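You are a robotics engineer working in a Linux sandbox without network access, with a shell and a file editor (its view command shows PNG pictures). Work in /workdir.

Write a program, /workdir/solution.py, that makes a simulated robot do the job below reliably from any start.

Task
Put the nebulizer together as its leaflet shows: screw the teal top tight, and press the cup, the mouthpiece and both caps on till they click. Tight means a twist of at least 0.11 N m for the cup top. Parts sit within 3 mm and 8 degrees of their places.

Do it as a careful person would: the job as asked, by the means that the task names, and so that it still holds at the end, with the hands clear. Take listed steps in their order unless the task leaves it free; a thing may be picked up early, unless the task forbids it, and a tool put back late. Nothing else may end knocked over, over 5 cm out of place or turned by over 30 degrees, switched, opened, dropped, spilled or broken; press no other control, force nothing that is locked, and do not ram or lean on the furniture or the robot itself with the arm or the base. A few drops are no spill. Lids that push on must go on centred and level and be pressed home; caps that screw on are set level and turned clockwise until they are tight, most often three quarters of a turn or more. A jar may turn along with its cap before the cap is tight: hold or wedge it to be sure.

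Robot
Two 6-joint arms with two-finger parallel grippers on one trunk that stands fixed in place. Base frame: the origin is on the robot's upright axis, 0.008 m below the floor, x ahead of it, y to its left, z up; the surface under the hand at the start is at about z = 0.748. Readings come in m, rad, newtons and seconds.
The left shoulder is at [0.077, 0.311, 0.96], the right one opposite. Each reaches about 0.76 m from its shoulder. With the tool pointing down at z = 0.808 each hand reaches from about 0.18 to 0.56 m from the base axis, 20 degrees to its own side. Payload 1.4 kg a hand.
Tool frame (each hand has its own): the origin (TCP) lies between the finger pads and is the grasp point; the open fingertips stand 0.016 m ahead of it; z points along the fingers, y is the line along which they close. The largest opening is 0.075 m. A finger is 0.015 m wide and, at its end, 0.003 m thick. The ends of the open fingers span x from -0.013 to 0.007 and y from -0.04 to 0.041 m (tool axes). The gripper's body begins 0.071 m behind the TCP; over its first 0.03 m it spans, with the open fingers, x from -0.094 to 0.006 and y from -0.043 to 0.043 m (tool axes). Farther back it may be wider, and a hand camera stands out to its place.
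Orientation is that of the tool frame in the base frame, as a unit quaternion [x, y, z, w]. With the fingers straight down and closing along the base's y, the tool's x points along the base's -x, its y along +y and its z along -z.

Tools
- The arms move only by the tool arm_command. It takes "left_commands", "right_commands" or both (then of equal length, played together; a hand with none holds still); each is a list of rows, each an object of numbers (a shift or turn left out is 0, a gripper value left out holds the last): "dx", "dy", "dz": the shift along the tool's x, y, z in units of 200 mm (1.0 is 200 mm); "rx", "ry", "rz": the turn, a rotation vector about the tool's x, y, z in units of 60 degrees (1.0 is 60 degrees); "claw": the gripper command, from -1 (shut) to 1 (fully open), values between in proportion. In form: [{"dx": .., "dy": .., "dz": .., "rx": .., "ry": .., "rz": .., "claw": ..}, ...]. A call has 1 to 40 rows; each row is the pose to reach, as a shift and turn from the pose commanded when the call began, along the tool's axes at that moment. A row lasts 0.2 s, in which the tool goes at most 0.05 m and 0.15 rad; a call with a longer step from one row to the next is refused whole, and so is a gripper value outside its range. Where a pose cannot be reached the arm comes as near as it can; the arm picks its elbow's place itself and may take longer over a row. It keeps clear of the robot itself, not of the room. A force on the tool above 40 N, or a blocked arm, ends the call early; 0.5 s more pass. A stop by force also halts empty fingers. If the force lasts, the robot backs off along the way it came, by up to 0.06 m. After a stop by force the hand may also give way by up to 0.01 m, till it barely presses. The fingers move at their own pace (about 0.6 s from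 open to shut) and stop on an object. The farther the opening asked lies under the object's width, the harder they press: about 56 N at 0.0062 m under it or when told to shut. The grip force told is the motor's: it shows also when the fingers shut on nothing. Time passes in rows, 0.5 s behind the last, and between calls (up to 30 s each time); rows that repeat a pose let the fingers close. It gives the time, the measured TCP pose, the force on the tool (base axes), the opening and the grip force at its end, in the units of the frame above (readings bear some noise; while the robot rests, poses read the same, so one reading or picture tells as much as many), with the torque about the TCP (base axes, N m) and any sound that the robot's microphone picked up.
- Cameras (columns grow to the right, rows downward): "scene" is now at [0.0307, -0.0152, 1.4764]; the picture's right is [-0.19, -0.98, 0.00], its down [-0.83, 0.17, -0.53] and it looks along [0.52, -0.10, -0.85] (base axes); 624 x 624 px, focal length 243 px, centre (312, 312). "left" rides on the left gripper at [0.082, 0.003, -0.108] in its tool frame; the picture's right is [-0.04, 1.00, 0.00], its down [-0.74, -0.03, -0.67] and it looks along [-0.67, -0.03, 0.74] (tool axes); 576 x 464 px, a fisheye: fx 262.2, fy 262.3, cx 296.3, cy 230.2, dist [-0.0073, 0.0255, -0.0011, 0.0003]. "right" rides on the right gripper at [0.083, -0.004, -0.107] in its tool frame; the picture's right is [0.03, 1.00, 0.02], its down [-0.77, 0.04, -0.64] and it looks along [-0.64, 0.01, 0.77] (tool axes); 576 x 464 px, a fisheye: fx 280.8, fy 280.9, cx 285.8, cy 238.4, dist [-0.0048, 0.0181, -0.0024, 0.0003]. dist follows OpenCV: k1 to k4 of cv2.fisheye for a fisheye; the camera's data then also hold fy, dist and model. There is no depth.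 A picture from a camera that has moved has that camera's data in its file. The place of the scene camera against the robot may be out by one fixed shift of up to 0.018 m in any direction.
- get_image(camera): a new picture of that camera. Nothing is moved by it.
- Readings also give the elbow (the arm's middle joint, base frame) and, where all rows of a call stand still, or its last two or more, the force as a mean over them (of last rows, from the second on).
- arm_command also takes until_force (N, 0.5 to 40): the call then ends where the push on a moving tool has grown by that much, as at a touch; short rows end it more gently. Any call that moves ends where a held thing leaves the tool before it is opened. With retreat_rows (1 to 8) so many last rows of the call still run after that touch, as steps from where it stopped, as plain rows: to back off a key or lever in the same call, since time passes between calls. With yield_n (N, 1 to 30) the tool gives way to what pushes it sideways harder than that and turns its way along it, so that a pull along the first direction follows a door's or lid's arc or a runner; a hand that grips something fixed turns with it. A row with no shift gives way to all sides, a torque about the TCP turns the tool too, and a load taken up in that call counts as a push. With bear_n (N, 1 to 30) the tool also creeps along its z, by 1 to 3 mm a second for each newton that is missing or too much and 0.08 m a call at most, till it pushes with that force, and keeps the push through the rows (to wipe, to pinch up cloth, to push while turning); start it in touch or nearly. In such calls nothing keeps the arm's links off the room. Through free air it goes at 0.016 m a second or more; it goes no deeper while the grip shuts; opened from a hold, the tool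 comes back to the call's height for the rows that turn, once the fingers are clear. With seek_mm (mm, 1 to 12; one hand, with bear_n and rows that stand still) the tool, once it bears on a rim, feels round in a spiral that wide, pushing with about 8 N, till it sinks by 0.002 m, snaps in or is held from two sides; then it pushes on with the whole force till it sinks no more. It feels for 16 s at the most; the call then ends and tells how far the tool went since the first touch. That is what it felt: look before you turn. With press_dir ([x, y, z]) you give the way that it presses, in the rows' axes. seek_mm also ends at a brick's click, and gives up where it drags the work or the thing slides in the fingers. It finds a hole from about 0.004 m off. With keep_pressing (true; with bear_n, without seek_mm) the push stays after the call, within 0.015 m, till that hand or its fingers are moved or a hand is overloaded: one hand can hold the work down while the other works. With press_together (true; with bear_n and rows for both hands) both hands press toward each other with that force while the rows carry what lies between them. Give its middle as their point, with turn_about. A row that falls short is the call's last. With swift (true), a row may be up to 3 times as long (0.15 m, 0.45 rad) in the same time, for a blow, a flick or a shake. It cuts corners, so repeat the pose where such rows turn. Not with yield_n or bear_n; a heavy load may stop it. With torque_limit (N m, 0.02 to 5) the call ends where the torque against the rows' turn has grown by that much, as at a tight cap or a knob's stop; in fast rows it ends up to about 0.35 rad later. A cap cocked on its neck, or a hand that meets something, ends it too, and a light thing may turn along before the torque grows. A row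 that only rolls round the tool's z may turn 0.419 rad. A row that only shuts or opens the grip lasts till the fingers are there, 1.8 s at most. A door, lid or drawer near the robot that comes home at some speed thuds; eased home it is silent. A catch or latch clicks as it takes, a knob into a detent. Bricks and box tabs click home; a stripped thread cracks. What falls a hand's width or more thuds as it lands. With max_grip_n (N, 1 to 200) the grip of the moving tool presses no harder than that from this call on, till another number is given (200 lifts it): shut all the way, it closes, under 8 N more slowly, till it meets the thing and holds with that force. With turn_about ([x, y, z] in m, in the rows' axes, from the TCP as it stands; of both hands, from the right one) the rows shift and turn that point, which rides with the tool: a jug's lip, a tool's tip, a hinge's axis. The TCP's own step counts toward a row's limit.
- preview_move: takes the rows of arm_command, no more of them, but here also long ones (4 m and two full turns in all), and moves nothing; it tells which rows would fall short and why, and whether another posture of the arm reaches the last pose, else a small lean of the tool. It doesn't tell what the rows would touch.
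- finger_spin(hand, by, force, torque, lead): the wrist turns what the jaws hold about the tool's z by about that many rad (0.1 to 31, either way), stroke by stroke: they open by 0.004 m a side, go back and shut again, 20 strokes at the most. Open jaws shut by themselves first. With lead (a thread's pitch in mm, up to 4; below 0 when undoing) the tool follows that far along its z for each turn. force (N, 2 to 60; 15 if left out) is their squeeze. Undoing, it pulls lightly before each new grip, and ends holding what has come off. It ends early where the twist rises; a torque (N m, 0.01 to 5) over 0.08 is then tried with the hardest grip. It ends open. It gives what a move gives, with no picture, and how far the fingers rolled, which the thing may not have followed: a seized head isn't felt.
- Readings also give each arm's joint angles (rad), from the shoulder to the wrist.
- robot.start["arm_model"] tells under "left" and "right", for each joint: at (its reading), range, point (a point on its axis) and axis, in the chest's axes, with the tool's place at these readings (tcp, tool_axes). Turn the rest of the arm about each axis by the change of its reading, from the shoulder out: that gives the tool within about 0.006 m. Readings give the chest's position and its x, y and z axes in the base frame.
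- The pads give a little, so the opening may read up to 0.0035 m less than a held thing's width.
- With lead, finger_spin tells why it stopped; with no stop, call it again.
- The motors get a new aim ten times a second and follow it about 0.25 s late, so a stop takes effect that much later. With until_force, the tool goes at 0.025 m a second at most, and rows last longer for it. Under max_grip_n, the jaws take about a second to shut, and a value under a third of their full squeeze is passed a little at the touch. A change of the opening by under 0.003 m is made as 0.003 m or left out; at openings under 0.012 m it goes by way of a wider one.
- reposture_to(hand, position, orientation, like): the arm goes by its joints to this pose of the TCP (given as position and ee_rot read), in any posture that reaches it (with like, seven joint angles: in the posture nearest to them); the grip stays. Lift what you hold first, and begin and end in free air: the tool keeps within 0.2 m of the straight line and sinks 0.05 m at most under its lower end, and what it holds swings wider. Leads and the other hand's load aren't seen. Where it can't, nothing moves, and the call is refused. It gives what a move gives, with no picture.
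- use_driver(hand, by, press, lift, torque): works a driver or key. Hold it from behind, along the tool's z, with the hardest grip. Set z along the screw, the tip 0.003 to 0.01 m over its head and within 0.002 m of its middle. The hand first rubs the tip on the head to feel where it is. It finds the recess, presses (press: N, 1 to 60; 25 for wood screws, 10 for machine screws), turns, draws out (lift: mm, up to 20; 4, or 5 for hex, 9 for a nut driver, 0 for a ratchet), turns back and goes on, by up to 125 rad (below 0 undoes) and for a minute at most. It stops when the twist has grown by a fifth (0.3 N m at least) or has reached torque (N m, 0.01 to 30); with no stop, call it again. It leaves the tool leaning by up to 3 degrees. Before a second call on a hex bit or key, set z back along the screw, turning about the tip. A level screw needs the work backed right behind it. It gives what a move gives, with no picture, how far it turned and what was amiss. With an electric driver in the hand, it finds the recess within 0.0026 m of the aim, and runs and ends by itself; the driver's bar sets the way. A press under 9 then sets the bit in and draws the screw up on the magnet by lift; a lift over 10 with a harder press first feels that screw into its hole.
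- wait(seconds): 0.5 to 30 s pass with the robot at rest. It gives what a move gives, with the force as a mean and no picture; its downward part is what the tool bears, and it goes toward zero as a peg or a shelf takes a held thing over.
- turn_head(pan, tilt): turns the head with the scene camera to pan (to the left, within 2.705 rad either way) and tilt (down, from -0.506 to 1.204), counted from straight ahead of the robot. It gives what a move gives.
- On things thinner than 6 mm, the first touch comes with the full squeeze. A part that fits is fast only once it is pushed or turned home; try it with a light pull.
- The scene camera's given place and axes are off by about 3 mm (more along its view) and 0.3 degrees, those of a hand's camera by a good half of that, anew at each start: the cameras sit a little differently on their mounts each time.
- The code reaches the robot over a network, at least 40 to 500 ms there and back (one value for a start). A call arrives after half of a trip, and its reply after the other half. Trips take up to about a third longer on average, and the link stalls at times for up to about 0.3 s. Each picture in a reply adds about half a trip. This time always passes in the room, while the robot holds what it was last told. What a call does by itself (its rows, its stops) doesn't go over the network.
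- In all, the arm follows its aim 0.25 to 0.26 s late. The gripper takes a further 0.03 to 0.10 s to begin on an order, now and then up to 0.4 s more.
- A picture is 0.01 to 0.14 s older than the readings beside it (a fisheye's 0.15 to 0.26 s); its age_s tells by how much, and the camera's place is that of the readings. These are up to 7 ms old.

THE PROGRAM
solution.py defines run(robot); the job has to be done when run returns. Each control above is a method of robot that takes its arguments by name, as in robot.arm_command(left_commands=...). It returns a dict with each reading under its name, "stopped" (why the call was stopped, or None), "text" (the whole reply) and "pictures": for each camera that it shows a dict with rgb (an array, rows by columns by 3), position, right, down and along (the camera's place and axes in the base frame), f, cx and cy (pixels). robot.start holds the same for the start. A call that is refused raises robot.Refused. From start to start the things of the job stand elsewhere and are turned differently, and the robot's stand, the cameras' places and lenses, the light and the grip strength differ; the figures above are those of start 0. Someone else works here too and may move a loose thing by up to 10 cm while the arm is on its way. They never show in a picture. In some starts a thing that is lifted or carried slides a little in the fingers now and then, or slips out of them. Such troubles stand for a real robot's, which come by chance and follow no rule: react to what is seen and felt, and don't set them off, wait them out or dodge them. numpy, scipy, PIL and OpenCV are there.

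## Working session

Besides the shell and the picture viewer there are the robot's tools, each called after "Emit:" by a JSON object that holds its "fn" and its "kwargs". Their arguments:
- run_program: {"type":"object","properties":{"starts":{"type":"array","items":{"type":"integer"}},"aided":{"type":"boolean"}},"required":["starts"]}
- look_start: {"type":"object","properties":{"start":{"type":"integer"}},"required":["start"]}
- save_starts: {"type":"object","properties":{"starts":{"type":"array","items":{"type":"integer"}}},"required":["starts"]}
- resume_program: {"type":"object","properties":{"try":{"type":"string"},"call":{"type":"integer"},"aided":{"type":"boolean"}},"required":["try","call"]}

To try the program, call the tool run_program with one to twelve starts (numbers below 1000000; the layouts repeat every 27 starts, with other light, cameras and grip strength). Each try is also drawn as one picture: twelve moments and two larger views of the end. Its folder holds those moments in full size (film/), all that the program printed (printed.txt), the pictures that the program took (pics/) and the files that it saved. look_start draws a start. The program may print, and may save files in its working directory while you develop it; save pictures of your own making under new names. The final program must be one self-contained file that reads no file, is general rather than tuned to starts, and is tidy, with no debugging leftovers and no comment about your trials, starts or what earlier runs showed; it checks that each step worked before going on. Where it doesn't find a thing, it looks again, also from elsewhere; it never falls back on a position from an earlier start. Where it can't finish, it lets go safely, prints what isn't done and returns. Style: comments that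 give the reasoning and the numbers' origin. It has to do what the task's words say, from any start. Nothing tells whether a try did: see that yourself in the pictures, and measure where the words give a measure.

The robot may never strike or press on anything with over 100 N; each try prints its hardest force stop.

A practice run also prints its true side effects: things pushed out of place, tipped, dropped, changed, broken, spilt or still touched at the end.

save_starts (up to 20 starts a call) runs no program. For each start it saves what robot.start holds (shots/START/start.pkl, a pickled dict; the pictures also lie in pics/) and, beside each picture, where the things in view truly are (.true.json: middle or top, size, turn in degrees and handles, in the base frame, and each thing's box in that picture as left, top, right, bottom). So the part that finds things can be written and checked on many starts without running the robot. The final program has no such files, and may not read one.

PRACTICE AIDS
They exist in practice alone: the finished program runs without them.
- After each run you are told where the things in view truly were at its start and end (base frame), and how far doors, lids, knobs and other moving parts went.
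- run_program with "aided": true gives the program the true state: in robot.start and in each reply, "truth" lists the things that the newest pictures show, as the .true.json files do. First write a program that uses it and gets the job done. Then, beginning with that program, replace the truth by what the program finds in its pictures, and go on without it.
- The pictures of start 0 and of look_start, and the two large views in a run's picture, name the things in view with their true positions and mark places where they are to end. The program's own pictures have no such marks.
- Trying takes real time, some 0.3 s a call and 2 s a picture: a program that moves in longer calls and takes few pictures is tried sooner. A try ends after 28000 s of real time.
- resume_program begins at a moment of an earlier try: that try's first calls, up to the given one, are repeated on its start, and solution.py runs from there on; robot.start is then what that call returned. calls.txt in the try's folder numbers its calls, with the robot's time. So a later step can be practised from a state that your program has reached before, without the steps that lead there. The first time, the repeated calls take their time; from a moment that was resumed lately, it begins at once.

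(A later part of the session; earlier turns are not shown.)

```bash
cd /workdir; cat src/h_plans.py src/i_hands.py
```

```text
# ------------------------------------------------------------ choosing a grasp

SPREAD = 0.016      # the fingers pass a part this much wider than it is
RELEASE = 0.008     # and open this much wider to let go
# A part arrives this far over what takes it. That is higher than all else on
# the compressor, so it does no harm if the compressor has been moved meanwhile.
HOVER = 0.035


@dataclass
class Hold:
    """One way to hold a part."""
    arm: Arm
    pinch: np.ndarray   # on the part's axis between the pads, with y along their closing line
    pitch: float        # of the fingers against that axis
    ahead: float        # how far that axis lies ahead of the TCP
    spread: float       # how much wider than the part the fingers come
    width: float        # of the part there
    cost: float
    roughly: bool = False   # fit to set the part in its place, but not to make it fast

    @property
    def grasp(self):
        """The tool in the part's axes. The part's axis runs through the middle
        of the pads and leaves them at the fingertips."""
        return self.pinch @ attitude(0, self.pitch) @ shift((1 + 4 * np.sin(self.pitch)) * MM, 0, -self.ahead)


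class Planner(Surveyor):
    """Weighs all grasps of both hands by reach, room and hold."""

    def __init__(self, robot):
        super().__init__(robot)
        self.grasps_tried = []      # the tool's poses, in the step at hand

    def holds(self, arm, name, lying):
        """Each height and pitch at which the pads get a fair hold. A part that lies
        may have to be taken nearer to the fingertips, and one that is hemmed in
        with the fingers less far open. Both are less safe."""
        manners = [(7 * MM, SPREAD, 0), (7 * MM, 0.7 * SPREAD, 4)]
        if lying:
            manners += [(10 * MM, SPREAD, 0.75), (12 * MM, SPREAD, 2), (12 * MM, 0.7 * SPREAD, 6)]
        for radius, low, high in np.array(KINDS[name].grips) * self.scale * MM:
            wall = np.outer(np.arange(low, high, 0.5 * MM), UP)
            heights = np.arange(low + 3.5 * MM, high + 9 * MM, min(2.5 * MM, (high - low) / 9))
            for (ahead, spread, risk), height, pitch in itertools.product(manners, heights, range(-175, 176, 7)):
                hold = Hold(arm, shift(z=height), pitch * DEG, ahead, spread, 2 * radius, 0.0)
                x, _, z = carry(inv(hold.grasp), wall).T / MM
                touching = 0.5 * np.sum((abs(z) < 15) & (x < 6) & (x > 0.75 * z - 17))
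                if touching >= 4:
                    yield replace(hold, cost=10 / (touching - 2) + risk)

    def awkwardness(self, hold, pose, lift, wider, margin, cloud):
        """A cost that grows as things come within a margin of the hand, and as
        the joints near their ends at this pose or when lifted from it."""
        arm = hold.arm
        # The fingers have to point downward, and neither may be under the part.
        if pose[2, 2] > 0 or abs(pose[2, 1]) > 0.6:
            return np.inf
        ease = min(arm.ease(pose), arm.ease(shift(z=lift) @ pose))
        if ease < 0.1:
            return np.inf
        gap = self.clearance(arm.shape(hold.width, hold.width + wider), pose, cloud, most=8 * MM)
        if gap < 1 * MM:
            return np.inf
        return 0.25 / min(ease, 0.6) + (margin / gap) ** 2 + 0.3 * abs(arm.joints(pose)[5]) + 2 * (1 + pose[2, 2])

    def putting(self, name, hold, grasp, target, cloud):
        """The cost of arriving at a target, for each spin."""
        lift = KINDS[name].entry * MM + HOVER
        return np.array([self.awkwardness(hold, target @ spin @ grasp, lift, RELEASE, 3 * MM, cloud) for spin in SPINS])

    def snagging(self, name, hold, grasp):
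        """A cost for fingers that shut close to a wider piece of the part: they would turn it."""
        skin = self.solids[name].skin
        wider = skin[norm(skin[:, :2], axis=1) > hold.width / 2 + 0.7 * MM]
        gap = hold.arm.shape(hold.width).gap(carry(inv(grasp), wider), 6 * MM)
        return 3 * MM / gap if gap > 1 * MM else np.inf

    def staleness(self, tool):
        """A cost for a grasp like one that has not led to the end of this step before."""
        return sum(2 for tried in self.grasps_tried
                   if norm((tool - tried)[:3, 3]) < 0.02 and norm(twist(inv(tried) @ tool)[3:]) < 20 * DEG)

    def leeway(self, name, roughly):
        """The spins by which a part may arrive turned: any for a round part, and
        up to a quarter turn for the mouthpiece if it is to be taken anew there."""
        return range(24) if not KINDS[name].spout else range(-6, 7) if roughly else [0]

    def plan(self, name, pose, target, roughly=False):
        """The best hold to take a part from a pose to a target, or None."""
        cloud, best = self.obstacles(name), None
        near = [cloud[norm(cloud - end[:3, 3], axis=1) < 0.22] for end in (pose, target)]
        lying = min(pose[2, 2], target[2, 2]) < 0.8
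        for hold in itertools.chain(*(self.holds(arm, name, lying) for arm in self.arms)):
            grasp, least = hold.grasp, best.cost if best else np.inf
            if hold.cost > least:
                continue
            taking = np.array([self.awkwardness(hold, pose @ spin @ grasp, 0.06, hold.spread, 6 * MM, near[0])
                               for spin in SPINS])
            for k in np.flatnonzero(taking < np.inf):
                spun = SPINS[k] @ grasp
                taking[k] += hold.cost + self.snagging(name, hold, spun) + self.staleness(pose @ spun)
            if taking.min() < least:
                putting = self.putting(name, hold, grasp, target, near[1])
                costs = taking + np.min([np.roll(putting, k) for k in self.leeway(name, roughly)], 0)
                if costs.min() < least:
                    best = replace(hold, pinch=SPINS[costs.argmin()] @ hold.pinch, cost=costs.min(), roughly=roughly)
        return best

    def best_spin(self, arm, target):
        """How the held part is best turned about its axis at a target, or None."""
        name, grasp = arm.held.name, inv(arm.held.pose)
        costs = self.putting(name, arm.hold, grasp, target, self.obstacles())
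        # A wrist that leans over to the other arm's side takes that one's view.
        costs += [3 * max(0, -arm.mirror * (target @ spin @ grasp)[1, 2] - 0.2) for spin in SPINS]
        best = min(self.leeway(name, arm.hold.roughly), key=lambda k: costs[k])
        return SPINS[best] if costs[best] < np.inf else None

    def plan_home(self, name, pose):
        """A part that lies can only be held sidelong, which is no hold to press
        or screw with. It is set in its place first and then taken from above."""
        roughly = pose[2, 2] < 0.8
        return self.plan(name, pose, self.home(name, roughly), roughly)

    def lay_bys(self, name, arm, shaky=False):
        """Poses in which a part can rest on a bare place of the table near an arm.
        The tall parts stand shakily, so that is only a last resort for them."""
        cloud, kind = self.obstacles(name)[:, :2], KINDS[name]
        spot = max(itertools.product(np.arange(0.33, 0.5, 0.02), np.arange(-0.4, 0.4, 0.02)),
                   key=lambda at: min(norm(cloud - at, axis=1).min(), 0.11) - 0.1 * abs(at[1] + 0.1 * arm.mirror))
        attitudes = tilted(0) + kind.rests if kind.height < 50 else kind.rests + tilted(0) * shaky
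        return [shift(*spot) @ rest for laid in attitudes if laid[2, 2] > -0.9
                for rest in self.rests(name, [laid], TABLE)[::4]]

    def plan_detour(self, name):
        """(cost, hold, pose) to put a part down so that it can be taken home from there."""
        part, ways = self.things[name], []
        nearer = self.arms[int(part.middle[1] < 0)]
        for arm in (nearer, self.other(nearer)):
            for between in self.lay_bys(name, arm):
                first = self.plan(name, part.pose, between)
                second = first and self.plan_home(name, between)
                if second:
                    ways.append((max(first.cost, second.cost) + 0.3 * min(first.cost, second.cost), first, between))
            if ways:
                break
        return min(ways, key=lambda way: way[0], default=(np.inf, None, None))


# ------------------------------------------------------- taking and leaving parts

IN_HAND = np.array([2, 0.4, 2, 1, 2.5, 5])      # the pads leave a part free to slide and pitch, and to roll
AT_REST = np.array([1.5, 1.5, 0.5, 1, 1, 3])
MOUNTED = np.array([0.5, 0.5, 1.5, 1, 1, 3])


class Handler(Planner):
    """Takes parts, measures them and lets them down."""

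    def measure(self, arm, part, watched=False, carried=False):
        """Fit the hand and a part to a new picture, and to one of the other hand
        if that is watching. Returns the evidence for the part."""
        views = [self.picture(each) for each in (arm, self.other(arm))[:1 + watched]]
        local, at_home = part.link.local, watched or self.mounted(part.name)
        spun = [1] * 5 + [bool(KINDS[part.name].spout)]
        if part is arm.held:
            pivot = Link(local @ arm.hold.pinch, views[0].tool, IN_HAND * spun)
        else:
            give = MOUNTED * spun if at_home else AT_REST
            pivot = Link(shift(*carry(local, part.solid.middle)), part.link.parent, give)
        twin = Thing(part.name, part.solid, Link(inv(pivot.local) @ local, pivot))
        if part is arm.held and part.name == "air filter":
            twin.solid = squashed_filter(self.scale, arm.hold.pinch, arm.opening / arm.hold.width + 0.03)
        others = self.all_but(part.name) + [twin]
        marks = [thing for thing in self.all_but(part.name, *TRAYS)
                 if (self.mounted(thing.name) if at_home else norm(thing.middle - twin.middle) < 0.3)]
        for view in views:
            view.tool.give = 2 * view.tool.give
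            standing = marks + [twin] * (part is not arm.held)
            snap(view.tool, [view], standing, others, 16)
            refine([view.tool], [view], standing, others)
        line = Outline(views[-1], self.compressor, others)
        # From down among the parts it shows at a grazing angle, with weaker edges.
        shown, backed = (0.3, 0.4) if at_home else (0.6, 0.3)
        if line.share > shown and line.support() < backed:
            raise Trouble("the compressor is no longer where it was")
        if watched:
            views[1].blockers[1][0].link = views[0].tool
        follow(pivot, views, twin, others, 16)
        if carried and min(self.evidence(twin, [view]) for view in views) < FOUND:
            self.follow_slide(twin, views, others)
        refine([view.tool for view in views] + [pivot] + [thing.link for thing in marks if thing.link.give.any()],
               views, marks + [twin], others)
        part.link.settle()
        part.link.prior = pivot.local @ twin.link.local
        for view in views:
            view.arm.trim = view.tool.pose @ inv(view.arm.true(view.read))
        dbg('ms', np.array([self.evidence(twin, [v]) for v in views] + [line.share, line.support()]), *[(v.tool.moved[:3] * 3).round(1) for v in views], (pivot.moved * pivot.give / np.repeat([MM, DEG], 3)).round(1), own(twin, self), tru(part.name, self))
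        draw(views, [twin] + marks, others, twin)
        return self.evidence(twin, views)

    def follow_slide(self, twin, views, others):
        """Search three times as wide for a part that may have slid in the fingers.
        So wide a search finds something anyhow: it counts only if it is clearly better."""
        pivot = twin.link.parent
        give, near, evidence = pivot.give, pivot.local, self.evidence(twin, views)
        pivot.give = give * [3, 1, 3, 1, 3, 3]
        follow(pivot, views, twin, others, 40)
        pivot.settle()
        pivot.give = give
        dbg('slide', evidence, self.evidence(twin, views), twist(inv(near) @ pivot.local) / np.repeat([MM, DEG], 3))
        if self.evidence(twin, views) < evidence + 0.05:
            pivot.prior = near

    def exposure(self, arm, part):
        """The share of a part's outline that other things leave open to a hand's camera."""
        arm.lens.link, arm.lens.blockers = Link(arm.pose @ arm.mount), []
        return Outline(arm.lens, part, self.all_but()).share

    def confirm(self, arm, part):
        """Measure a part that is about to be gripped."""
        if self.measure(arm, part) < GONE:
            raise Missing(f"the {part.name} is no longer where it was")

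    def track(self, arm):
        """Measure the held part with both cameras."""
        if self.measure(arm, arm.held, watched=True, carried=True) < GONE:
            raise Trouble(f"the {arm.held.name} is not to be made out in the fingers")

    def shut_on(self, hold, part, newtons):
        arm = hold.arm
        arm.hold = hold
        try:
            arm.grip(newtons)
        except Stopped:
            # The robot may take a part that yields to the first finger for a lost one.
            arm.grip(newtons)
        dbg('grip', arm.opening * 1e3, hold.width * 1e3, LOG.log[-1][2][arm.side + '_gripper_force'])
        # The foam filter gives a quarter of its width.
        if not 0.55 * hold.width < arm.opening < hold.width + 2.5 * MM:
            raise Missing(f"the fingers missed the {part.name}")

    def take_hold(self, hold, part, newtons):
        """Come down on a part from above, looking at it on the way, and grip it."""
        arm = hold.arm
        above = carry(part.pose, part.solid.skin)[:, 2].max() + 0.03 - (part.pose @ hold.grasp)[2, 3]
        self.grasps_tried.append(part.pose @ hold.grasp)
        self.park(self.other(arm))
        self.travel(arm, shift(z=above) @ part.pose @ hold.grasp, hold.width + hold.spread)
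        self.confirm(arm, part)
        from_above = self.exposure(arm, part)
        for share in (0.6, 0.3, 0):
            arm.settle(shift(z=share * above) @ part.pose @ hold.grasp, (1.2 + share) * MM, (1.2 + 10 * share) * MM)
        dbg('exposure', from_above, self.exposure(arm, part))
        # From so low down, a neighbour may hide the part.
        if self.exposure(arm, part) > 0.75 * from_above:
            self.confirm(arm, part)
            arm.settle(part.pose @ hold.grasp, 1.2 * MM, 1.2 * MM)
        self.shut_on(hold, part, newtons)

    def pick(self, hold, part):
        arm = hold.arm
        self.take_hold(hold, part, KINDS[part.name].squeeze)
        # The pads have brought the part's axis into their middle plane.
        pinch = inv(arm.pose) @ part.pose @ hold.pinch
        pinch = shift(pinch[0, 3], 0, pinch[2, 3]) @ ry(np.arctan2(pinch[0, 2], pinch[2, 2]))
        part.link = Link(pinch @ inv(hold.pinch))
        arm.held = self.things.pop(part.name)
        self.withdraw(arm)

    def lower(self, arm, goal, entry, enough):
        """Let the held part down toward a goal, past a rim at entry above it.
        Where it stays higher than enough, rub it about with a push of a few
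        newtons until it drops in."""
        stalled, rubs = 0.0, 0
        for _ in range(50):
            miss = arm.miss(goal)
            height = -miss[2]
            # Friction alone can hold the arm through 15 mm of command, but then next to no force shows.
            stuck = stalled > max(6, 20 - 3 * arm.force[2]) * MM
            if height < 1.5 * MM or (stuck and (height < enough or rubs == 3)):
                break
            if stuck:
                rubs, step = rubs + 1, 0.0
                turns = np.linspace(0, 6 * np.pi, 30)
                circles = (1.5 + rubs) * MM * np.sin(turns / 6)[:, None] * np.c_[np.cos(turns), np.sin(turns)]
                arm.play([arm.sidestep(miss[:2] + circle) for circle in circles])
            else:
                step = 2 * MM if height > entry - 3 * MM else min(4 * MM, height)
                # Just over the rim it waits until it is lined up.
                if abs(height - entry - 1.5 * MM) < 2.5 * MM and norm(miss[:2]) > 1.0 * MM:
                    step = 0.0
                arm.play([shift(z=-step) @ arm.sidestep(0.7 * miss[:2] * (norm(miss[:2]) > 0.4 * MM))])
            stalled = max(0.0, stalled + step - 1.3 * (height + arm.miss(goal)[2]))
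        dbg('lowered', _, 'rubs', rubs, 'stalled', stalled * 1e3, arm.miss(goal) * 1e3, tru(arm.held.name, self))

    def let_go(self, arm):
        arm.held = arm.hold = None
        # Take off about half of the push, or the hand would jump as the fingers open.
        if arm.force[2] > 3:
            arm.play([shift(z=min(arm.force[2], 10) * MM) @ arm.sent], pace=0.05)
        arm.open(arm.opening + RELEASE + 4 * MM)
        self.withdraw(arm)

    def set_down(self, arm, poses):
        """Put the held part on the table, in the first of these poses that the hand reaches."""
        part = arm.held
        # A part that sits deep in the fingers lets their tips reach the table first. That does no harm.
        for slack, pose in itertools.product((4 * MM, 15 * MM), poses):
            spin = self.best_spin(arm, shift(z=slack) @ pose)
            if spin is not None:
                self.park(self.other(arm))
                self.travel(arm, shift(z=0.03) @ pose @ spin @ inv(part.pose))
                # Aim 5 mm too low, so that it is the table that ends the move.
                self.lower(arm, shift(z=-5 * MM) @ pose @ spin @ inv(part.pose), -0.01, 0.05)
                part.link, part.evidence = Link(arm.pose @ part.pose), 0.0
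                self.things[part.name] = part
                return self.let_go(arm)
        raise Trouble(f"the {part.name} cannot be put down")
```

```bash
cd /workdir; cat src/j_fit.py src/z_run.py
```

```text
# ---------------------------------------------------------------- fitting parts

LEAD = 3 * MM       # of the cup's thread, which takes two turns and a half
TIGHT_SEAT = 110.6  # the height in mm of the cup top's foot when it is tight
TWIST = 0.14        # N m beyond the joints' friction: a quarter over the 0.11 that is asked
# Grip times width. The pads slip at about 0.6 of it, 0.33 N m, which spares the thread.
SCREW_GRIP = 0.55


class Fitter(Handler):
    """Puts the parts in their places and makes them fast."""

    def offset(self, part, pose):
        """How far a part at this pose is from home: sideways, upward, and turned."""
        at = inv(self.home(part.name)) @ pose
        turn = norm(twist(at)[3:]) if KINDS[part.name].spout else angle_between(at[:3, 2], UP)
        return norm(carry(at, UP * part.solid.middle[2])[:2]), at[2, 3], turn

    def mount(self, part, pose):
        """Count a part as sitting on the compressor from now on."""
        part.link = Link(inv(self.compressor.pose) @ pose, self.compressor.link, MOUNTED)
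        self.things[part.name] = part

    def post_watcher(self, arm, tool, point, distance):
        """Have the other hand look at a point across this hand's own line of sight."""
        watcher = self.other(arm)
        facing, sight = self.facing(watcher, point), bearing(point[:2] - (tool @ arm.mount)[:2, 3])
        swing = min((wrap(sight + side * 80 * DEG - facing) for side in (1, -1)), key=abs)
        points = point + box((-0.025, 0.025), (-0.025, 0.025), (-0.03, 0, 0.02))
        before = self.compressor.pose
        self.travel(watcher, self.viewpoint(watcher, points, facing + swing, 20 * DEG, distance, [tool]), WIDEST)
        if self.look(watcher).registered is False or norm((self.compressor.pose - before)[:2, 3]) > 0.01:
            raise Trouble("the compressor is no longer where it was")

    def insert(self, arm, spin, attempt):
        """Carry the held part over its place, line it up and let it down. The fingers stay on it."""
        part, kind = arm.held, KINDS[arm.held.name]
        entry = kind.entry * self.scale * MM

        def tool_at(height):
            return shift(z=height) @ self.home(part.name) @ spin @ inv(part.pose)

        self.park(self.other(arm))
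        self.travel(arm, tool_at(entry + HOVER))
        # A new attempt is watched from a new place, in case the view was at fault.
        self.post_watcher(arm, tool_at(entry), self.home(part.name)[:3, 3] + entry * UP, 0.22 + 0.03 * attempt)
        for height, across in ((0.012, 1.5), (0.005, 0.8)):
            self.track(arm)
            arm.settle(tool_at(entry + height), across * MM, 2.5 * MM)
        self.track(arm)
        enough = min(kind.bind * self.scale + 3, (kind.bind + kind.entry) * self.scale / 2) * MM
        self.listen()
        self.lower(arm, tool_at(0), entry, enough)
        above = 0.0
        if not self.clicked:
            # Little of the part shows now. It is the height that tells that it has gone in.
            self.measure(arm, part, watched=True)
            aside, above, turn = self.offset(part, arm.pose @ part.pose @ inv(spin))
            if aside > 5 * MM or above > enough + 1 * MM or turn > 10 * DEG:
                raise Trouble(f"the {part.name} has not gone into its place")
        self.mount(part, shift(z=max(above, 0)) @ self.home(part.name) @ spin)
        arm.held = None

    def press(self, arm, part):
        """Push harder and harder until it clicks. A fit takes up to 25 N, and
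        the joints' friction swallows about a sixth of the push."""
        rest = arm.sent
        # Near 30 N the soft arm lags so far that the robot calls it blocked, and relaxes it.
        with suppress(Stopped):
            for _ in range(7):
                if not self.clicked:
                    arm.play([arm.pushing(5, carry(inv(arm.pose), part.pose[:3, 3]))] * 2, pace=0.25)
                    dbg('p', _ * 5 + 5, (arm.read - rest)[:3, 3] * 1e3, arm.force)
            arm.play([rest], pace=0.5)
        if self.clicked:
            part.link.prior[2, 3] = KINDS[part.name].seat * self.scale * MM

    def swing_range(self, hold, top):
        """How far the hand can swing about the cup's axis, clockwise and the other way."""
        cloud = self.obstacles(*(name for name, kind in KINDS.items() if kind.socket == CUP_SOCKET))
        hand = hold.arm.shape(hold.width + SPREAD)

        def free(angle):
            pose = top.pose @ rz(angle) @ hold.grasp
            return hold.arm.ease(pose) > 0.2 and self.clearance(hand, pose, cloud) > 0.012

        return [max(itertools.takewhile(free, way * np.arange(0, 76, 5) * DEG), key=abs, default=0.0)
                for way in (-1, 1)]

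    def swing_of(self, hold, top):
        return bearing((inv(top.pose) @ hold.arm.pose @ inv(hold.grasp))[:2, 0])

    def stroke(self, hold, top, end):
        """Turn the gripped top until the hand is swung to end or the twist stops it.
        Returns the angle turned, and whether it was stopped."""
        arm, start, stopped = hold.arm, self.swing_of(hold, top), False
        angles = np.linspace(0, end - start, 2 + int(abs(end - start) / (4 * DEG)))[1:]
        # 4 mm too low bears on the thread with about 2 N.
        arc = [shift(z=-4 * MM) @ arm.reading_for(about(top.pose[:3, 3], rz(angle)) @ arm.pose) for angle in angles]
        try:
            arm.play(arc + arc[-1:], torque_limit=TWIST)
        except Stopped as why:
            stopped = "torque" in str(why)
            if not stopped:
                raise
        angle = self.swing_of(hold, top) - start
        top.link.prior = shift(z=LEAD * angle / (2 * np.pi)) @ top.link.prior
        dbg('stroke', start / DEG, angle / DEG, stopped, 'T', arm.torque, 'F', arm.force, 'w', arm.opening * 1e3)
        return angle, stopped

    def regrip(self, hold, top, swing):
        """Open, swing the hand back about the top, measure both and grip again."""
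        arm = hold.arm
        arm.open(hold.width + SPREAD)
        dbg('opened', twist(inv(arm.sent) @ arm.read) * np.repeat([1e3, 1 / DEG], 3))
        arc = [arm.reading_for(shift(z=3 * MM) @ top.pose @ rz(angle) @ hold.grasp)
               for angle in np.linspace(self.swing_of(hold, top), swing, 25)]
        arm.play(arc + arc[-1:])
        dbg('swung', twist(inv(arm.sent) @ arm.read) * np.repeat([1e3, 1 / DEG], 3))
        self.confirm(arm, top)
        arm.settle(top.pose @ rz(swing) @ hold.grasp, 1.5 * MM, 1.5 * MM)
        self.shut_on(hold, top, SCREW_GRIP / hold.width)

    def screw(self, arm, top):
        """Turn the top clockwise, stroke by stroke, until the twist stops two
        strokes in a row. The hand cannot reach it straight from above, so it
        swings about the cup's axis instead of its own."""
        hold, total, stops = arm.hold, 0.0, 0
        self.park(self.other(arm))
        last, first = self.swing_range(hold, top)
        self.shut_on(hold, top, SCREW_GRIP / hold.width)
        for _ in range(40):
            angle, stopped = self.stroke(hold, top, last)
            total, stops = total - angle, stops + 1 if stopped else 0
            if (stops > 1 and -angle < 30 * DEG) or total > 9 * np.pi:
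                break
            self.regrip(hold, top, first)
        if stops and top.link.local[2, 3] < (TIGHT_SEAT * self.scale + 2.5) * MM:
            return
        # Stiff too high up, it is cocked on its thread: take it off for a new start.
        total = 2 * np.pi * ((KINDS[top.name].seat * self.scale * MM - top.link.local[2, 3]) / LEAD + 0.4)
        for _ in range(int(total / max(first - last, 0.5)) + 1):
            self.regrip(hold, top, last)
            self.stroke(hold, top, first)
        top.fix()
        raise Trouble(f"the {top.name} has not run down its thread")


# ---------------------------------------------------------------------- the job

ATTEMPTS = 9        # for each step
AWKWARD = 9.5       # a hold's cost from which it may pay to lay the part down in between


class Job(Fitter):
    """The leaflet's steps, each checked, and taken up again after trouble."""

    def __init__(self, robot):
        super().__init__(robot)
        self.fast = set()           # the parts that have clicked or are screwed tight
        self.done = set()
        self.last_seen = dict.fromkeys(KINDS, np.array([0.45, 0.0]))    # at first, the middle of the reach
        self.tried = Counter()

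    def resync(self, arm):
        """After a stop, the commanded pose is known only roughly. That will have to do if this is refused."""
        if not arm.in_step:
            with suppress(self.robot.Refused):
                arm.reposture(arm.read)

    def in_place(self, part):
        """Whether a part sits a little inside of the task's 3 mm and 8 degrees,
        but for the way that it has to be pressed or screwed down."""
        aside, above, turn = self.offset(part, part.pose)
        return aside < 2.5 * MM and -0.012 < above < (KINDS[part.name].bind + 2.5) * MM and turn < 7 * DEG

    def find(self, name):
        """Make sure where a part is; it may turn out to be in its place."""
        if self.doubtful(name):
            self.locate(name, self.things[name].middle[:2] if name in self.things else self.last_seen[name])
            part = self.things[name]
            if self.in_place(part):
                self.mount(part, part.pose)
            else:
                self.fast.discard(name)
        return self.things[name]

    def fetch(self, part):
        """Take a part so that it can go home, and return the arm; or else lay it down handier."""
        hold = self.plan_home(part.name, part.pose)
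        dbg('==', part.name, hold and (hold.arm.side, round(hold.pitch / DEG), round(float(hold.pinch[2, 3] * 1e3)), round(float(hold.cost), 1)))
        if hold is None or (hold.cost > AWKWARD and not self.tried["detour"]):
            self.tried["detour"] += 1
            cost, first, between = self.plan_detour(part.name)
            dbg('detour', cost)
            if cost < (hold.cost if hold else np.inf):
                self.pick(first, part)
                return self.set_down(first.arm, [between] + self.lay_bys(part.name, first.arm, shaky=True))
        if hold is None:
            raise Missing(f"the {part.name} cannot be taken as it seems to lie")
        self.pick(hold, part)
        return hold.arm

    def bring(self, arm):
        """Put the held part in its place. True if the same hold will do to finish the step."""
        part, roughly = arm.held, arm.hold.roughly
        spin = self.best_spin(arm, self.home(part.name, roughly))
        attempt = self.tried["insert"] % 4
        self.tried["insert"] += 1
        if spin is None or attempt == 3:
            self.set_down(arm, self.lay_bys(part.name, arm, shaky=True))
            return False
        self.insert(arm, spin, attempt)
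        if roughly and not self.clicked:
            self.let_go(arm)
            self.measure(arm, part, watched=True)
            if KINDS[part.name].spout:
                part.fix()
                part.evidence = SURE
            return False
        return True

    def make_fast(self, arm, part):
        if part.name == "cup top":
            return self.screw(arm, part)
        self.tried["press"] += 1
        self.press(arm, part)
        if not self.clicked:
            # The next attempt grips it anew; every second one also lifts it off.
            if self.tried["press"] % 2 == 0:
                part.fix()
            raise Trouble(f"the {part.name} has not clicked")

    def advance(self, name):
        """One attempt at a step, from whatever state the last one left."""
        arm = next((arm for arm in self.arms if arm.held), None)
        part = arm.held if arm else self.find(name)
        watched = not self.mounted(name)
        if watched:
            arm = arm or self.fetch(part)
            if not (arm and self.bring(arm)):
                return
        if name not in self.fast and (KINDS[name].bind or name == "cup top"):
            if not arm:
                hold = self.plan(name, part.pose, self.home(name))
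                if hold is None:
                    raise Missing(f"the {name} cannot be reached")
                arm = hold.arm
                self.take_hold(hold, part, KINDS[name].squeeze)
            self.make_fast(arm, part)
            self.fast.add(name)
        if arm:
            self.let_go(arm)
            self.resync(arm)
            seen = self.measure(arm, part, watched and name != "cup top") > GONE
            if not (seen and (name in self.fast or self.in_place(part))):
                raise Missing(f"the {name} has not stayed in its place")
        self.done.add(name)

    def get_clear(self):
        """Let go of what is not carried, draw the hands away and bring them into step."""
        for arm in self.arms:
            part, arm.held = arm.held, None
            if part:
                self.last_seen[part.name] = arm.pose[:2, 3]
                with suppress(Stopped):
                    arm.grip(KINDS[part.name].squeeze)
                arm.held = part if arm.opening > 0.4 * arm.hold.width else None
            if arm.hold and not arm.held:
                self.let_go(arm)
            elif not self.is_clear(arm):
                self.withdraw(arm)
            self.resync(arm)

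    def regroup(self):
        """After trouble, measure the compressor anew with the nearest free hand."""
        self.get_clear()
        self.park_both()
        self.loosen(0.005)
        nearest = min(self.arms, key=lambda arm: (bool(arm.held), norm((arm.base - self.compressor.pose)[:2, 3])))
        self.find_compressor(nearest, 1)

    def step(self, name):
        """Work at a step until it is done or the attempts are used up."""
        self.tried.clear()
        self.grasps_tried.clear()
        self.listen()
        troubled = False
        for _ in range(ATTEMPTS):
            try:
                if troubled:
                    self.regroup()
                    troubled = False
                self.advance(name)
            except (Trouble, self.robot.Refused) as why:
                print(f"{name}: {why}")
                dbg('TROUBLE', _tb.extract_tb(why.__traceback__)[-2].name)
                troubled = True
                if isinstance(why, Missing) and name in self.things:
                    self.things[name].fix()
                    self.things[name].evidence = 0.0
            if name in self.done:
                return
        raise Trouble(f"the {name} could not be fitted")

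    def inspect(self):
        """A last look at the whole: a part that should show and does not is to do again."""
        views = self.overview(self.arms[1], self.compressor.pose[:2, 3], 0.15, (-25, 15))
        fitted = [thing for thing in self.all_but() if self.mounted(thing.name)]
        self.align(views, [])
        for part in fitted[1:]:
            shown = np.mean([Outline(view, part, fitted).share for view in views])
            dbg('inspect', part.name, shown, self.evidence(part, views), tru(part.name, self))
            if shown > 0.4 and self.evidence(self.fitted(part.name, part.pose, views, AT_REST), views) < GONE / 2:
                self.last_seen[part.name] = self.things.pop(part.name).middle[:2]
                self.done.discard(part.name)

    def assemble(self):
        self.survey()
        for _ in range(3):
            for name in KINDS:
                if name not in self.done:
                    self.step(name)
            self.inspect()
            if len(self.done) == len(KINDS):
                return

    def stand_back(self):
        self.get_clear()
        for arm in self.arms:
            if arm.held:
                self.set_down(arm, self.lay_bys(arm.held.name, arm, shaky=True))
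        self.park_both()


def run(robot):
    job = Job(robot)
    for stage in (job.assemble, job.stand_back):
        try:
            stage()
        except (Trouble, robot.Refused) as why:
            print(f"Stopped: {why}")
    left = [name for name in KINDS if name not in job.done]
    print("Not done: " + ", ".join(left) if left else "The nebulizer is assembled.")
```

```bash
cd /workdir; cat src/c_vision.py; sed -n 18,72p src/f_moves.py
```

```text
# ------------------------------------------------------------------ pictures

def sample(image, pixels):
    """Bilinear samples of an image; zero outside of it."""
    count = pixels.size // 2
    rows = np.zeros((count // 256 + 1, 256, 2), np.float32)
    rows.reshape(-1, 2)[:count] = pixels.reshape(-1, 2)
    values = cv2.remap(image, rows, None, cv2.INTER_LINEAR).reshape(rows.size // 2, -1)
    return values[:count].reshape(pixels.shape[:-1] + image.shape[2:])


class Thing:
    """A solid at a place."""

    def __init__(self, name, solid, link):
        self.name, self.solid, self.link = name, solid, link
        self.evidence = 0.0     # how well the pictures that found it showed it

    @property
    def pose(self):
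        return self.link.pose

    @property
    def middle(self):
        return carry(self.pose, self.solid.middle)

    def hinge(self, give):
        """Let fits move it about its middle, with this give in the room's axes."""
        pivot = Link(shift(*self.middle), give=give)
        self.link = Link(inv(pivot.pose) @ self.pose, pivot)
        return pivot

    def fix(self):
        self.link = Link(self.pose)


class View:
    """A picture with its lens and the link of its camera."""

    def __init__(self, picture):
        self.rgb = picture["rgb"]
        self.lab = cv2.GaussianBlur(cv2.cvtColor(self.rgb.astype(np.float32) / 255, cv2.COLOR_RGB2Lab), (0, 0), 0.6)
        axes = Rotation.from_matrix(np.array([picture[k] for k in ("right", "down", "along")]).T)
        self.told = frame(axes.as_matrix(), picture["position"])
        self.link = Link(self.told)
        self.focal = np.array([picture["f"], picture.get("fy", picture["f"])])
        self.centre = np.array([picture["cx"], picture["cy"]])
        self.dist = picture["dist"] if picture.get("model") == "fisheye" else None
        self.smooth = cv2.GaussianBlur(self.rgb.astype(np.float32), (0, 0), 1.0)
        self.grey = np.log([200.0] * 3)
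        self.blockers = []
        self.free = np.zeros(self.rgb.shape[:2], np.float32)
        self.free[4:-4, 4:-4] = 1
        if self.dist is not None:
            rows, columns = np.indices(self.free.shape)
            # The fisheye's image circle ends at least 1.1 focal lengths out.
            self.free *= np.hypot(columns - self.centre[0], rows - self.centre[1]) < 1.07 * self.focal[0]

    def project(self, points):
        local = carry(inv(self.link.pose), points)
        if self.dist is None:
            return local[..., :2] / np.maximum(local[..., 2:], MM) * self.focal + self.centre
        aside = np.hypot(local[..., 0], local[..., 1]) + 1e-12
        # Past 90 degrees the lens's polynomial could fold points back into the picture.
        angle = np.minimum(np.arctan2(aside, local[..., 2]), np.pi / 2)
        bent = angle * np.polyval(np.r_[self.dist[::-1], 1], angle * angle)
        return local[..., :2] * (bent / aside)[..., None] * self.focal + self.centre

    def shows(self, points, others=()):
        """Which points are in the picture and behind neither a hand nor one of the others."""
        seen = sample(self.free, self.project(points)) > 0.99
        eye = self.link.pose[:3, 3]
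        sight = unit(points - eye)
        for other, swell in [(other, 0.3 * MM) for other in others if other.name not in TRAYS] + self.blockers:
            back = inv(other.pose)
            to_middle = other.middle - eye
            near = seen & (to_middle @ to_middle - (sight @ to_middle) ** 2 < (other.solid.radius + swell) ** 2)
            if near.any():
                seen[near] = ~other.solid.hides(carry(back, points[near]), carry(back, eye), swell)
        return seen

    def tints(self, pixels):
        """Log red/green, blue/green and brightness, against this camera's grey."""
        red, green, blue = np.moveaxis(np.log(sample(self.smooth, pixels) + 10) - self.grey, -1, 0)
        return np.stack([red - green, blue - green, (red + green + blue) / 3], -1)


class Outline:
    """What a view should show of a thing's edges, and what it does show there."""

    STEP = 0.25     # px between samples across an edge
    HALF = 3.0      # the Lab contrast that counts as half an edge: a few times the grain

    def __init__(self, view, thing, others=()):
        self.view, self.thing = view, thing
        pose, eye = thing.pose, view.link.pose[:3, 3]
        index, rim = thing.solid.outline(carry(inv(pose), eye))
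        points = carry(pose, thing.solid.points[index])
        seen = view.shows(points, [other for other in others if other.name != thing.name])
        sight = unit(points - eye)
        along = thing.solid.along[index] @ pose[:3, :3].T
        pixel = norm(points - eye, axis=1, keepdims=True) / view.focal[0]
        across = np.cross(sight, along) / pixel
        # Samples under 3 px apart tell less than one measurement each.
        weight = np.minimum(norm(across, axis=1) / 3, 1) * np.where(rim, 1, 0.4)
        outward = (thing.solid.face_a + thing.solid.face_b)[index] @ pose[:3, :3].T
        across = unit(across) * np.where((across * outward).sum(1, keepdims=True) < 0, -1, 1)
        self.share = weight[seen].sum() / (weight.sum() + 1e-9)
        self.index, self.rim, self.weight, self.points = index[seen], rim[seen], weight[seen], points[seen]
        self.slope = (across / pixel)[seen]
        self.pixels = view.project(self.points)
        self.across = view.project((points + across * pixel)[seen]) - self.pixels
        self.along = unit(view.project((points + along / 10)[seen]) - self.pixels)

    def colours(self, offsets):
        """Lab colours at these distances (px) outside of each sample."""
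        line = self.pixels[:, None] + self.across[:, None] * np.asarray(offsets)[:, None]
        return sum(sample(self.view.lab, line + k * self.along[:, None]) for k in (-1.2, 0, 1.2)) / 3

    def edges(self, reach, half=HALF):
        """Offsets up to reach px, and for each sample the strength (0 to 1)
        of the edge that peaks at each offset."""
        count = int(reach / self.STEP)
        offsets = np.arange(-count - 4, count + 5) * self.STEP
        colours = self.colours(offsets)
        contrast = norm(colours[:, 6:] - colours[:, :-6], axis=2)
        contrast = cv2.GaussianBlur(contrast, (7, 1), 1.5, borderType=cv2.BORDER_REPLICATE)
        inner = contrast[:, 1:-1]
        peak = (inner >= contrast[:, :-2]) & (inner > contrast[:, 2:])
        # Sharpening leaves a weak echo beside a strong edge.
        peak &= inner > 0.4 * cv2.dilate(contrast, np.ones((1, 21)))[:, 1:-1]
        return offsets[4:-4], peak * inner ** 2 / (inner ** 2 + half ** 2) * (0.7 + 0.3 * inner / (inner + 15))

    def nearest(self, reach):
        """The offset and the strength of the likeliest edge at each sample."""
        offsets, strength = self.edges(reach)
        strength = strength * np.exp(-(offsets / reach) ** 2 * 2)
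        return offsets[strength.argmax(1)], strength.max(1)

    def support(self):
        """How well edges back the outline: about 0.1 on a bare top, 0.6 on the thing."""
        return float(self.nearest(2.0)[1] @ self.weight / self.weight.sum()) if self.weight.sum() > 2 else 0.0

    def salience(self):
        """By how much the outline has more edges than lines 4 and 7 px beside it.
        Print and clutter have edges everywhere, and score about nothing."""
        offsets, strength = self.edges(9, self.HALF / 2)
        on, *beside = (self.weight @ (strength * np.exp(-(offsets - at) ** 2 / 2)).max(1) for at in (0, -7, -4, 4, 7))
        return (on - np.mean(beside)) / (self.weight.sum() + 2)

    def jacobian(self, links):
        """The px that each sample moves across its edge per unit of each link's give."""
        blocks = []
        for link in links:
            sign = self.thing.link.hangs_on(link) - self.view.link.hangs_on(link)
            pose = link.pose
            lever = np.cross(self.points - pose[:3, 3], self.slope)
            blocks.append(sign * np.c_[self.slope @ pose[:3, :3], lever @ pose[:3, :3]] * link.give)
        return np.hstack(blocks)


def outlines(views, things, others):
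    found = (Outline(view, thing, others) for view in views for thing in things)
    return [outline for outline in found if len(outline.points) > 2]


def snap(link, views, things, others, reach=12):
    """Move a link to where the things' outlines meet the most edges. Trying
    many moves at once avoids being caught by the nearest wrong edge."""
    lines = outlines(views, things, others)
    if not lines:
        return
    jacobian = np.vstack([line.jacobian([link]) for line in lines]) / Outline.STEP
    strength = np.vstack([line.edges(reach)[1] * line.weight[:, None] for line in lines]).astype(np.float32)
    strength = np.pad(strength, ((0, 0), (12, 12)))
    rows, last = np.arange(len(strength)), strength.shape[1] - 1
    draws = np.random.default_rng(0)
    moves = np.zeros((1, 6))
    for spread, blur in ((1.3, 1.5), (0.4, 1.0), (0.15, 0.7), (0.06, 0.7)):
        bell = np.exp(-0.5 * (np.arange(-11, 12) * Outline.STEP / blur) ** 2)
        field = np.max([np.roll(strength, k - 11, 1) * b for k, b in enumerate(bell)], 0)
        moves = np.r_[moves, np.resize(moves, (1000, 6)) + spread * draws.normal(size=(1000, 6)) * (link.give > 0)]
        columns = np.clip(moves @ jacobian.T + last / 2 + 0.5, 0, last).astype(int)
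        score = field[rows, columns].sum(1) - 0.5 * ((moves + link.moved) ** 2).sum(1)
        moves = moves[np.argsort(-score)[:12]]
    link.moved = link.moved + moves[0]


def refine(links, views, things, others, reaches=(3.0, 2.0, 1.5)):
    """Least squares of the links on the nearest edges. Returns what the edges
    alone tell about the links, as an information matrix in units of give."""
    size = 6 * len(links)
    for reach in reaches:
        information, pull = np.zeros((size, size)), -np.concatenate([link.moved for link in links])
        for line in outlines(views, things, others):
            offset, strength = line.nearest(reach)
            jacobian = line.jacobian(links)
            weighted = jacobian.T * (line.weight * strength)
            information += weighted @ jacobian
            pull += weighted @ offset
        step = np.linalg.solve(information + np.eye(size), pull)
        for link, part in zip(links, step.reshape(-1, 6)):
            link.moved = link.moved + part
    return information


def follow(link, views, thing, others, reach=12):
    """Snap and refine a thing's link. An outline changes its form as the thing
    turns, so where it is free to turn the fit starts from several turns."""
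    turns = [2 * sign * np.eye(6)[k] for k in range(3, 6) for sign in (1, -1) if link.give[k] > 3.5 * DEG]
    fits = []
    for start in [np.zeros(6)] + turns:
        link.moved = start
        snap(link, views, [thing], others, reach)
        refine([link], views, [thing], others)
        support = sum(line.support() for line in outlines(views, [thing], others)) / len(views)
        fits.append((support - 0.003 * link.moved @ link.moved, link.moved))
    link.moved = max(fits, key=lambda fit: fit[0])[1]


def grid(centre, span, step):
    """A square of places: rows run along x, columns along y."""
    line = np.arange(-int(span / step), int(span / step) + 1) * step
    return np.stack(np.meshgrid(centre[0] + line, centre[1] + line, indexing="ij"), -1)


def at_height(places, height):
    return np.concatenate([places, np.full(places.shape[:-1] + (1,), height)], -1)


class EdgeMap:
    """A view laid onto a level plane, as the strength of edges in 12 directions.
    There, every edge of a solid moves in proportion to the solid."""

    HIDDEN = 0.2    # what an unseen edge counts: more than clutter, less than a match

    def __init__(self, view, centre, span, level, step, others):
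        self.eye, self.level, self.step = view.link.pose[:3, 3], level, step
        points = at_height(grid(centre, span, step), level)
        self.corner, self.size = points[0, 0, :2], len(points)
        coarse = points[::4, ::4]
        seen = view.shows(coarse.reshape(-1, 3), others).reshape(coarse.shape[:2]).astype(np.float32)
        seen = cv2.resize(seen, points.shape[:2]) > 0.99
        image = cv2.GaussianBlur(sample(view.lab, view.project(points)), (0, 0), 1.0)
        dx, dy = (cv2.Sobel(image, -1, *way, scale=1 / 8) for way in ((0, 1), (1, 0)))
        xx, xy, yy = (cv2.GaussianBlur((a * b).sum(2), (0, 0), 0.8) for a, b in ((dx, dx), (dx, dy), (dy, dy)))
        double = np.arange(12, dtype=np.float32)[:, None, None] * np.float32(np.pi / 6)
        agreement = ((yy - xx) * np.cos(double) - 2 * xy * np.sin(double)) / (xx + yy + 1.0)
        self.field = np.where(seen, np.maximum(agreement, -0.3), np.float32(self.HIDDEN)).ravel()

    def score(self, solid, rest, places):
        """How well the solid's outline meets edges at each of some close places."""
        middle = np.r_[places.mean(0), 0]
        index, rim = solid.outline(carry(inv(rest), self.eye - middle))
        rays = carry(rest, solid.points[index]) + middle - self.eye
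        along = solid.along[index] @ rest[:3, :3].T
        length = np.cumsum(norm(np.cross(unit(rays), along), axis=1) * np.where(rim, 1, 0.4))
        chosen = np.searchsorted(length, (np.arange(48) + 0.5) / 48 * length[-1])
        rays, along = rays[chosen], along[chosen]
        along = along - rays * along[:, 2:] / rays[:, 2:]
        cell = np.round(bearing(along.T) * 12 / np.pi).astype(int) % 12
        spread = (self.level - self.eye[2]) / rays[:, 2] / self.step
        for axis in (0, 1):
            at = ((places[:, axis, None] - middle[axis] + rays[:, axis]) * spread
                  + (self.eye[axis] - self.corner[axis]) / self.step + 0.5)
            cell = cell * self.size + np.clip(at, 0, self.size - 1).astype(int)
        return self.field[cell].mean(1)


def likeness(tints, colour):
    """0 to 1. Shade and glare change brightness and saturation much, hue little."""
    hue = np.array(colour[:2])
    miss = tints[..., :2] - hue
    paler = miss @ unit(hue)
    strong = norm(hue)
    return np.exp(-0.5 * ((paler / (0.07 + 0.35 * strong)) ** 2
                          + np.maximum((miss ** 2).sum(-1) - paler ** 2, 0) / (0.07 + 0.12 * strong) ** 2
                          + ((tints[..., 2] - colour[2]) / 0.35) ** 2))


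def search(solid, colour, rests, views, centre, span, step, others, keep=6):
    """The likeliest poses of a solid: one of the rests, shifted to near the centre."""
    level = np.mean([carry(rest, solid.middle)[2] for rest in rests])
    places = grid(centre, span, step).reshape(-1, 2)
    points = at_height(places, level)
    if colour:
        seen = np.array([view.shows(points, others) for view in views])
        alike = np.array([likeness(view.tints(view.project(points)), colour) > 0.03 for view in views])
        places = places[2 * (seen & alike).sum(0) >= np.maximum(seen.sum(0), 1)]
    if not len(places):
        return []
    low, high = places.min(0), places.max(0)
    maps = [EdgeMap(view, (low + high) / 2, (high - low).max() / 2 + solid.radius + 0.06, level, step / 2, others)
            for view in views]
    tile = np.unique((places - low) // (30 * step), axis=0, return_inverse=True)[1].ravel()
    found = []
    for close in (places[tile == k] for k in range(tile.max() + 1)):
        for rest in rests:
            score = sum(edges.score(solid, rest, close) for edges in maps)
            for _ in range(2):
                best = close[score.argmax()]
                found.append((score.max(), shift(*best) @ rest))
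                score[norm(close - best, axis=1) < 6 * step] = -9
    poses = []
    for _, pose in sorted(found, key=lambda pair: -pair[0]):
        if all(norm(carry(pose - other, solid.skin[::20]), axis=1).max() > 5 * step for other in poses):
            poses.append(pose)
            if len(poses) == keep:
                break
    return poses
        gap = most
        for solid, place in [(hand, pose)] + ([(held.solid, pose @ held.pose)] if held else []):
            x, _, z = carry(place, solid.corners).T
            # The shelf that carries the arms ends at x = 0.16, its top at z = 0.9.
            gap = min(solid.gap(carry(inv(place), cloud), gap), z.min() - TABLE, np.maximum(x - 0.16, z - 0.9).min())
        return gap

    @staticmethod
    def elbow_room(one, other):
        """The room that the forearms and wrists of two sweeps leave each other."""
        (hand, limb), (other_hand, other_limb) = one, other
        return min(cdist(limb, other_limb).min() - LIMB,
                   cdist(limb, other_hand).min(), cdist(hand, other_limb).min()) - LIMB

    def route(self, arm, goal, opening):
        """The lowest way to a pose that keeps its room: up, across and down.
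        Where the other arm blocks all of those, it swerves to its own side."""
        other, start, hand = self.other(arm), arm.pose, arm.shape(opening, arm.opening)
        neighbour = other.sweep([other.pose], other.opening)
        cloud = np.vstack([self.obstacles(), neighbour[0]])

        def room(pose):
            return min(self.elbow_room(arm.sweep([pose], opening), neighbour),
                       self.clearance(hand, pose, cloud, arm.held))

        def climb(end, top, swerve):
            moves = [shift(z=rise) for rise in np.arange(top - end[2, 3], 0.01, -0.025)[::-1]]
            moves += [shift(0, -arm.mirror * swerve, max(top - end[2, 3], 0))] * (swerve > 0)
            poses = [end] + [arm.within_reach(move @ end) for move in moves]
            return [arm.joints(pose) for pose in poses if pose is not None]

        ends = [(end[:3, 3], room(end)) for end in (start, goal)]
        best = (np.inf, None)
        for swerve, top in itertools.product((0, 0.06, 0.14), min(start[2, 3], goal[2, 3]) + np.arange(0, 0.33, 0.025)):
            joints = climb(start, top, swerve) + climb(goal, top, swerve)[::-1]
            way = [arm.pose_of(q) for a, b in zip(joints, joints[1:])
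                   for q in np.linspace(a, b, 2 + int(abs((b - a) * [1, 1, 0.7, 0.6, 0.6, 0.4]).max() / 0.025))[1:]]
            # Near its ends a way cannot have more room than they do.
            lack = max(min(ROOM, *(gap - 2 * MM + 0.25 * norm(pose[:2, 3] - at[:2]) for at, gap in ends)) - room(pose)
                       for pose in way)
            best = min(best, (lack, way), key=lambda pair: pair[0])
            if lack < 0.5 * MM:
                break
        if best[0] > 10 * MM:
            raise Trouble(f"the {arm.side} hand has no free way")
        return best[1][::-2][::-1]

    def travel(self, arm, goal, opening=None):
        if norm((goal - arm.pose)[:2, 3]) > 0.03:
            arm.trim = np.eye(4)
        way = [arm.reading_for(pose) for pose in self.route(arm, goal, opening or arm.opening)]
        # The fingers move from half way on, where nothing can be between them.
        half = len(way) // 2 if opening and abs(opening - arm.opening) > 3 * MM else 0
        arm.play(way[:half])
        arm.play(way[half:] + way[-1:], opening)
```

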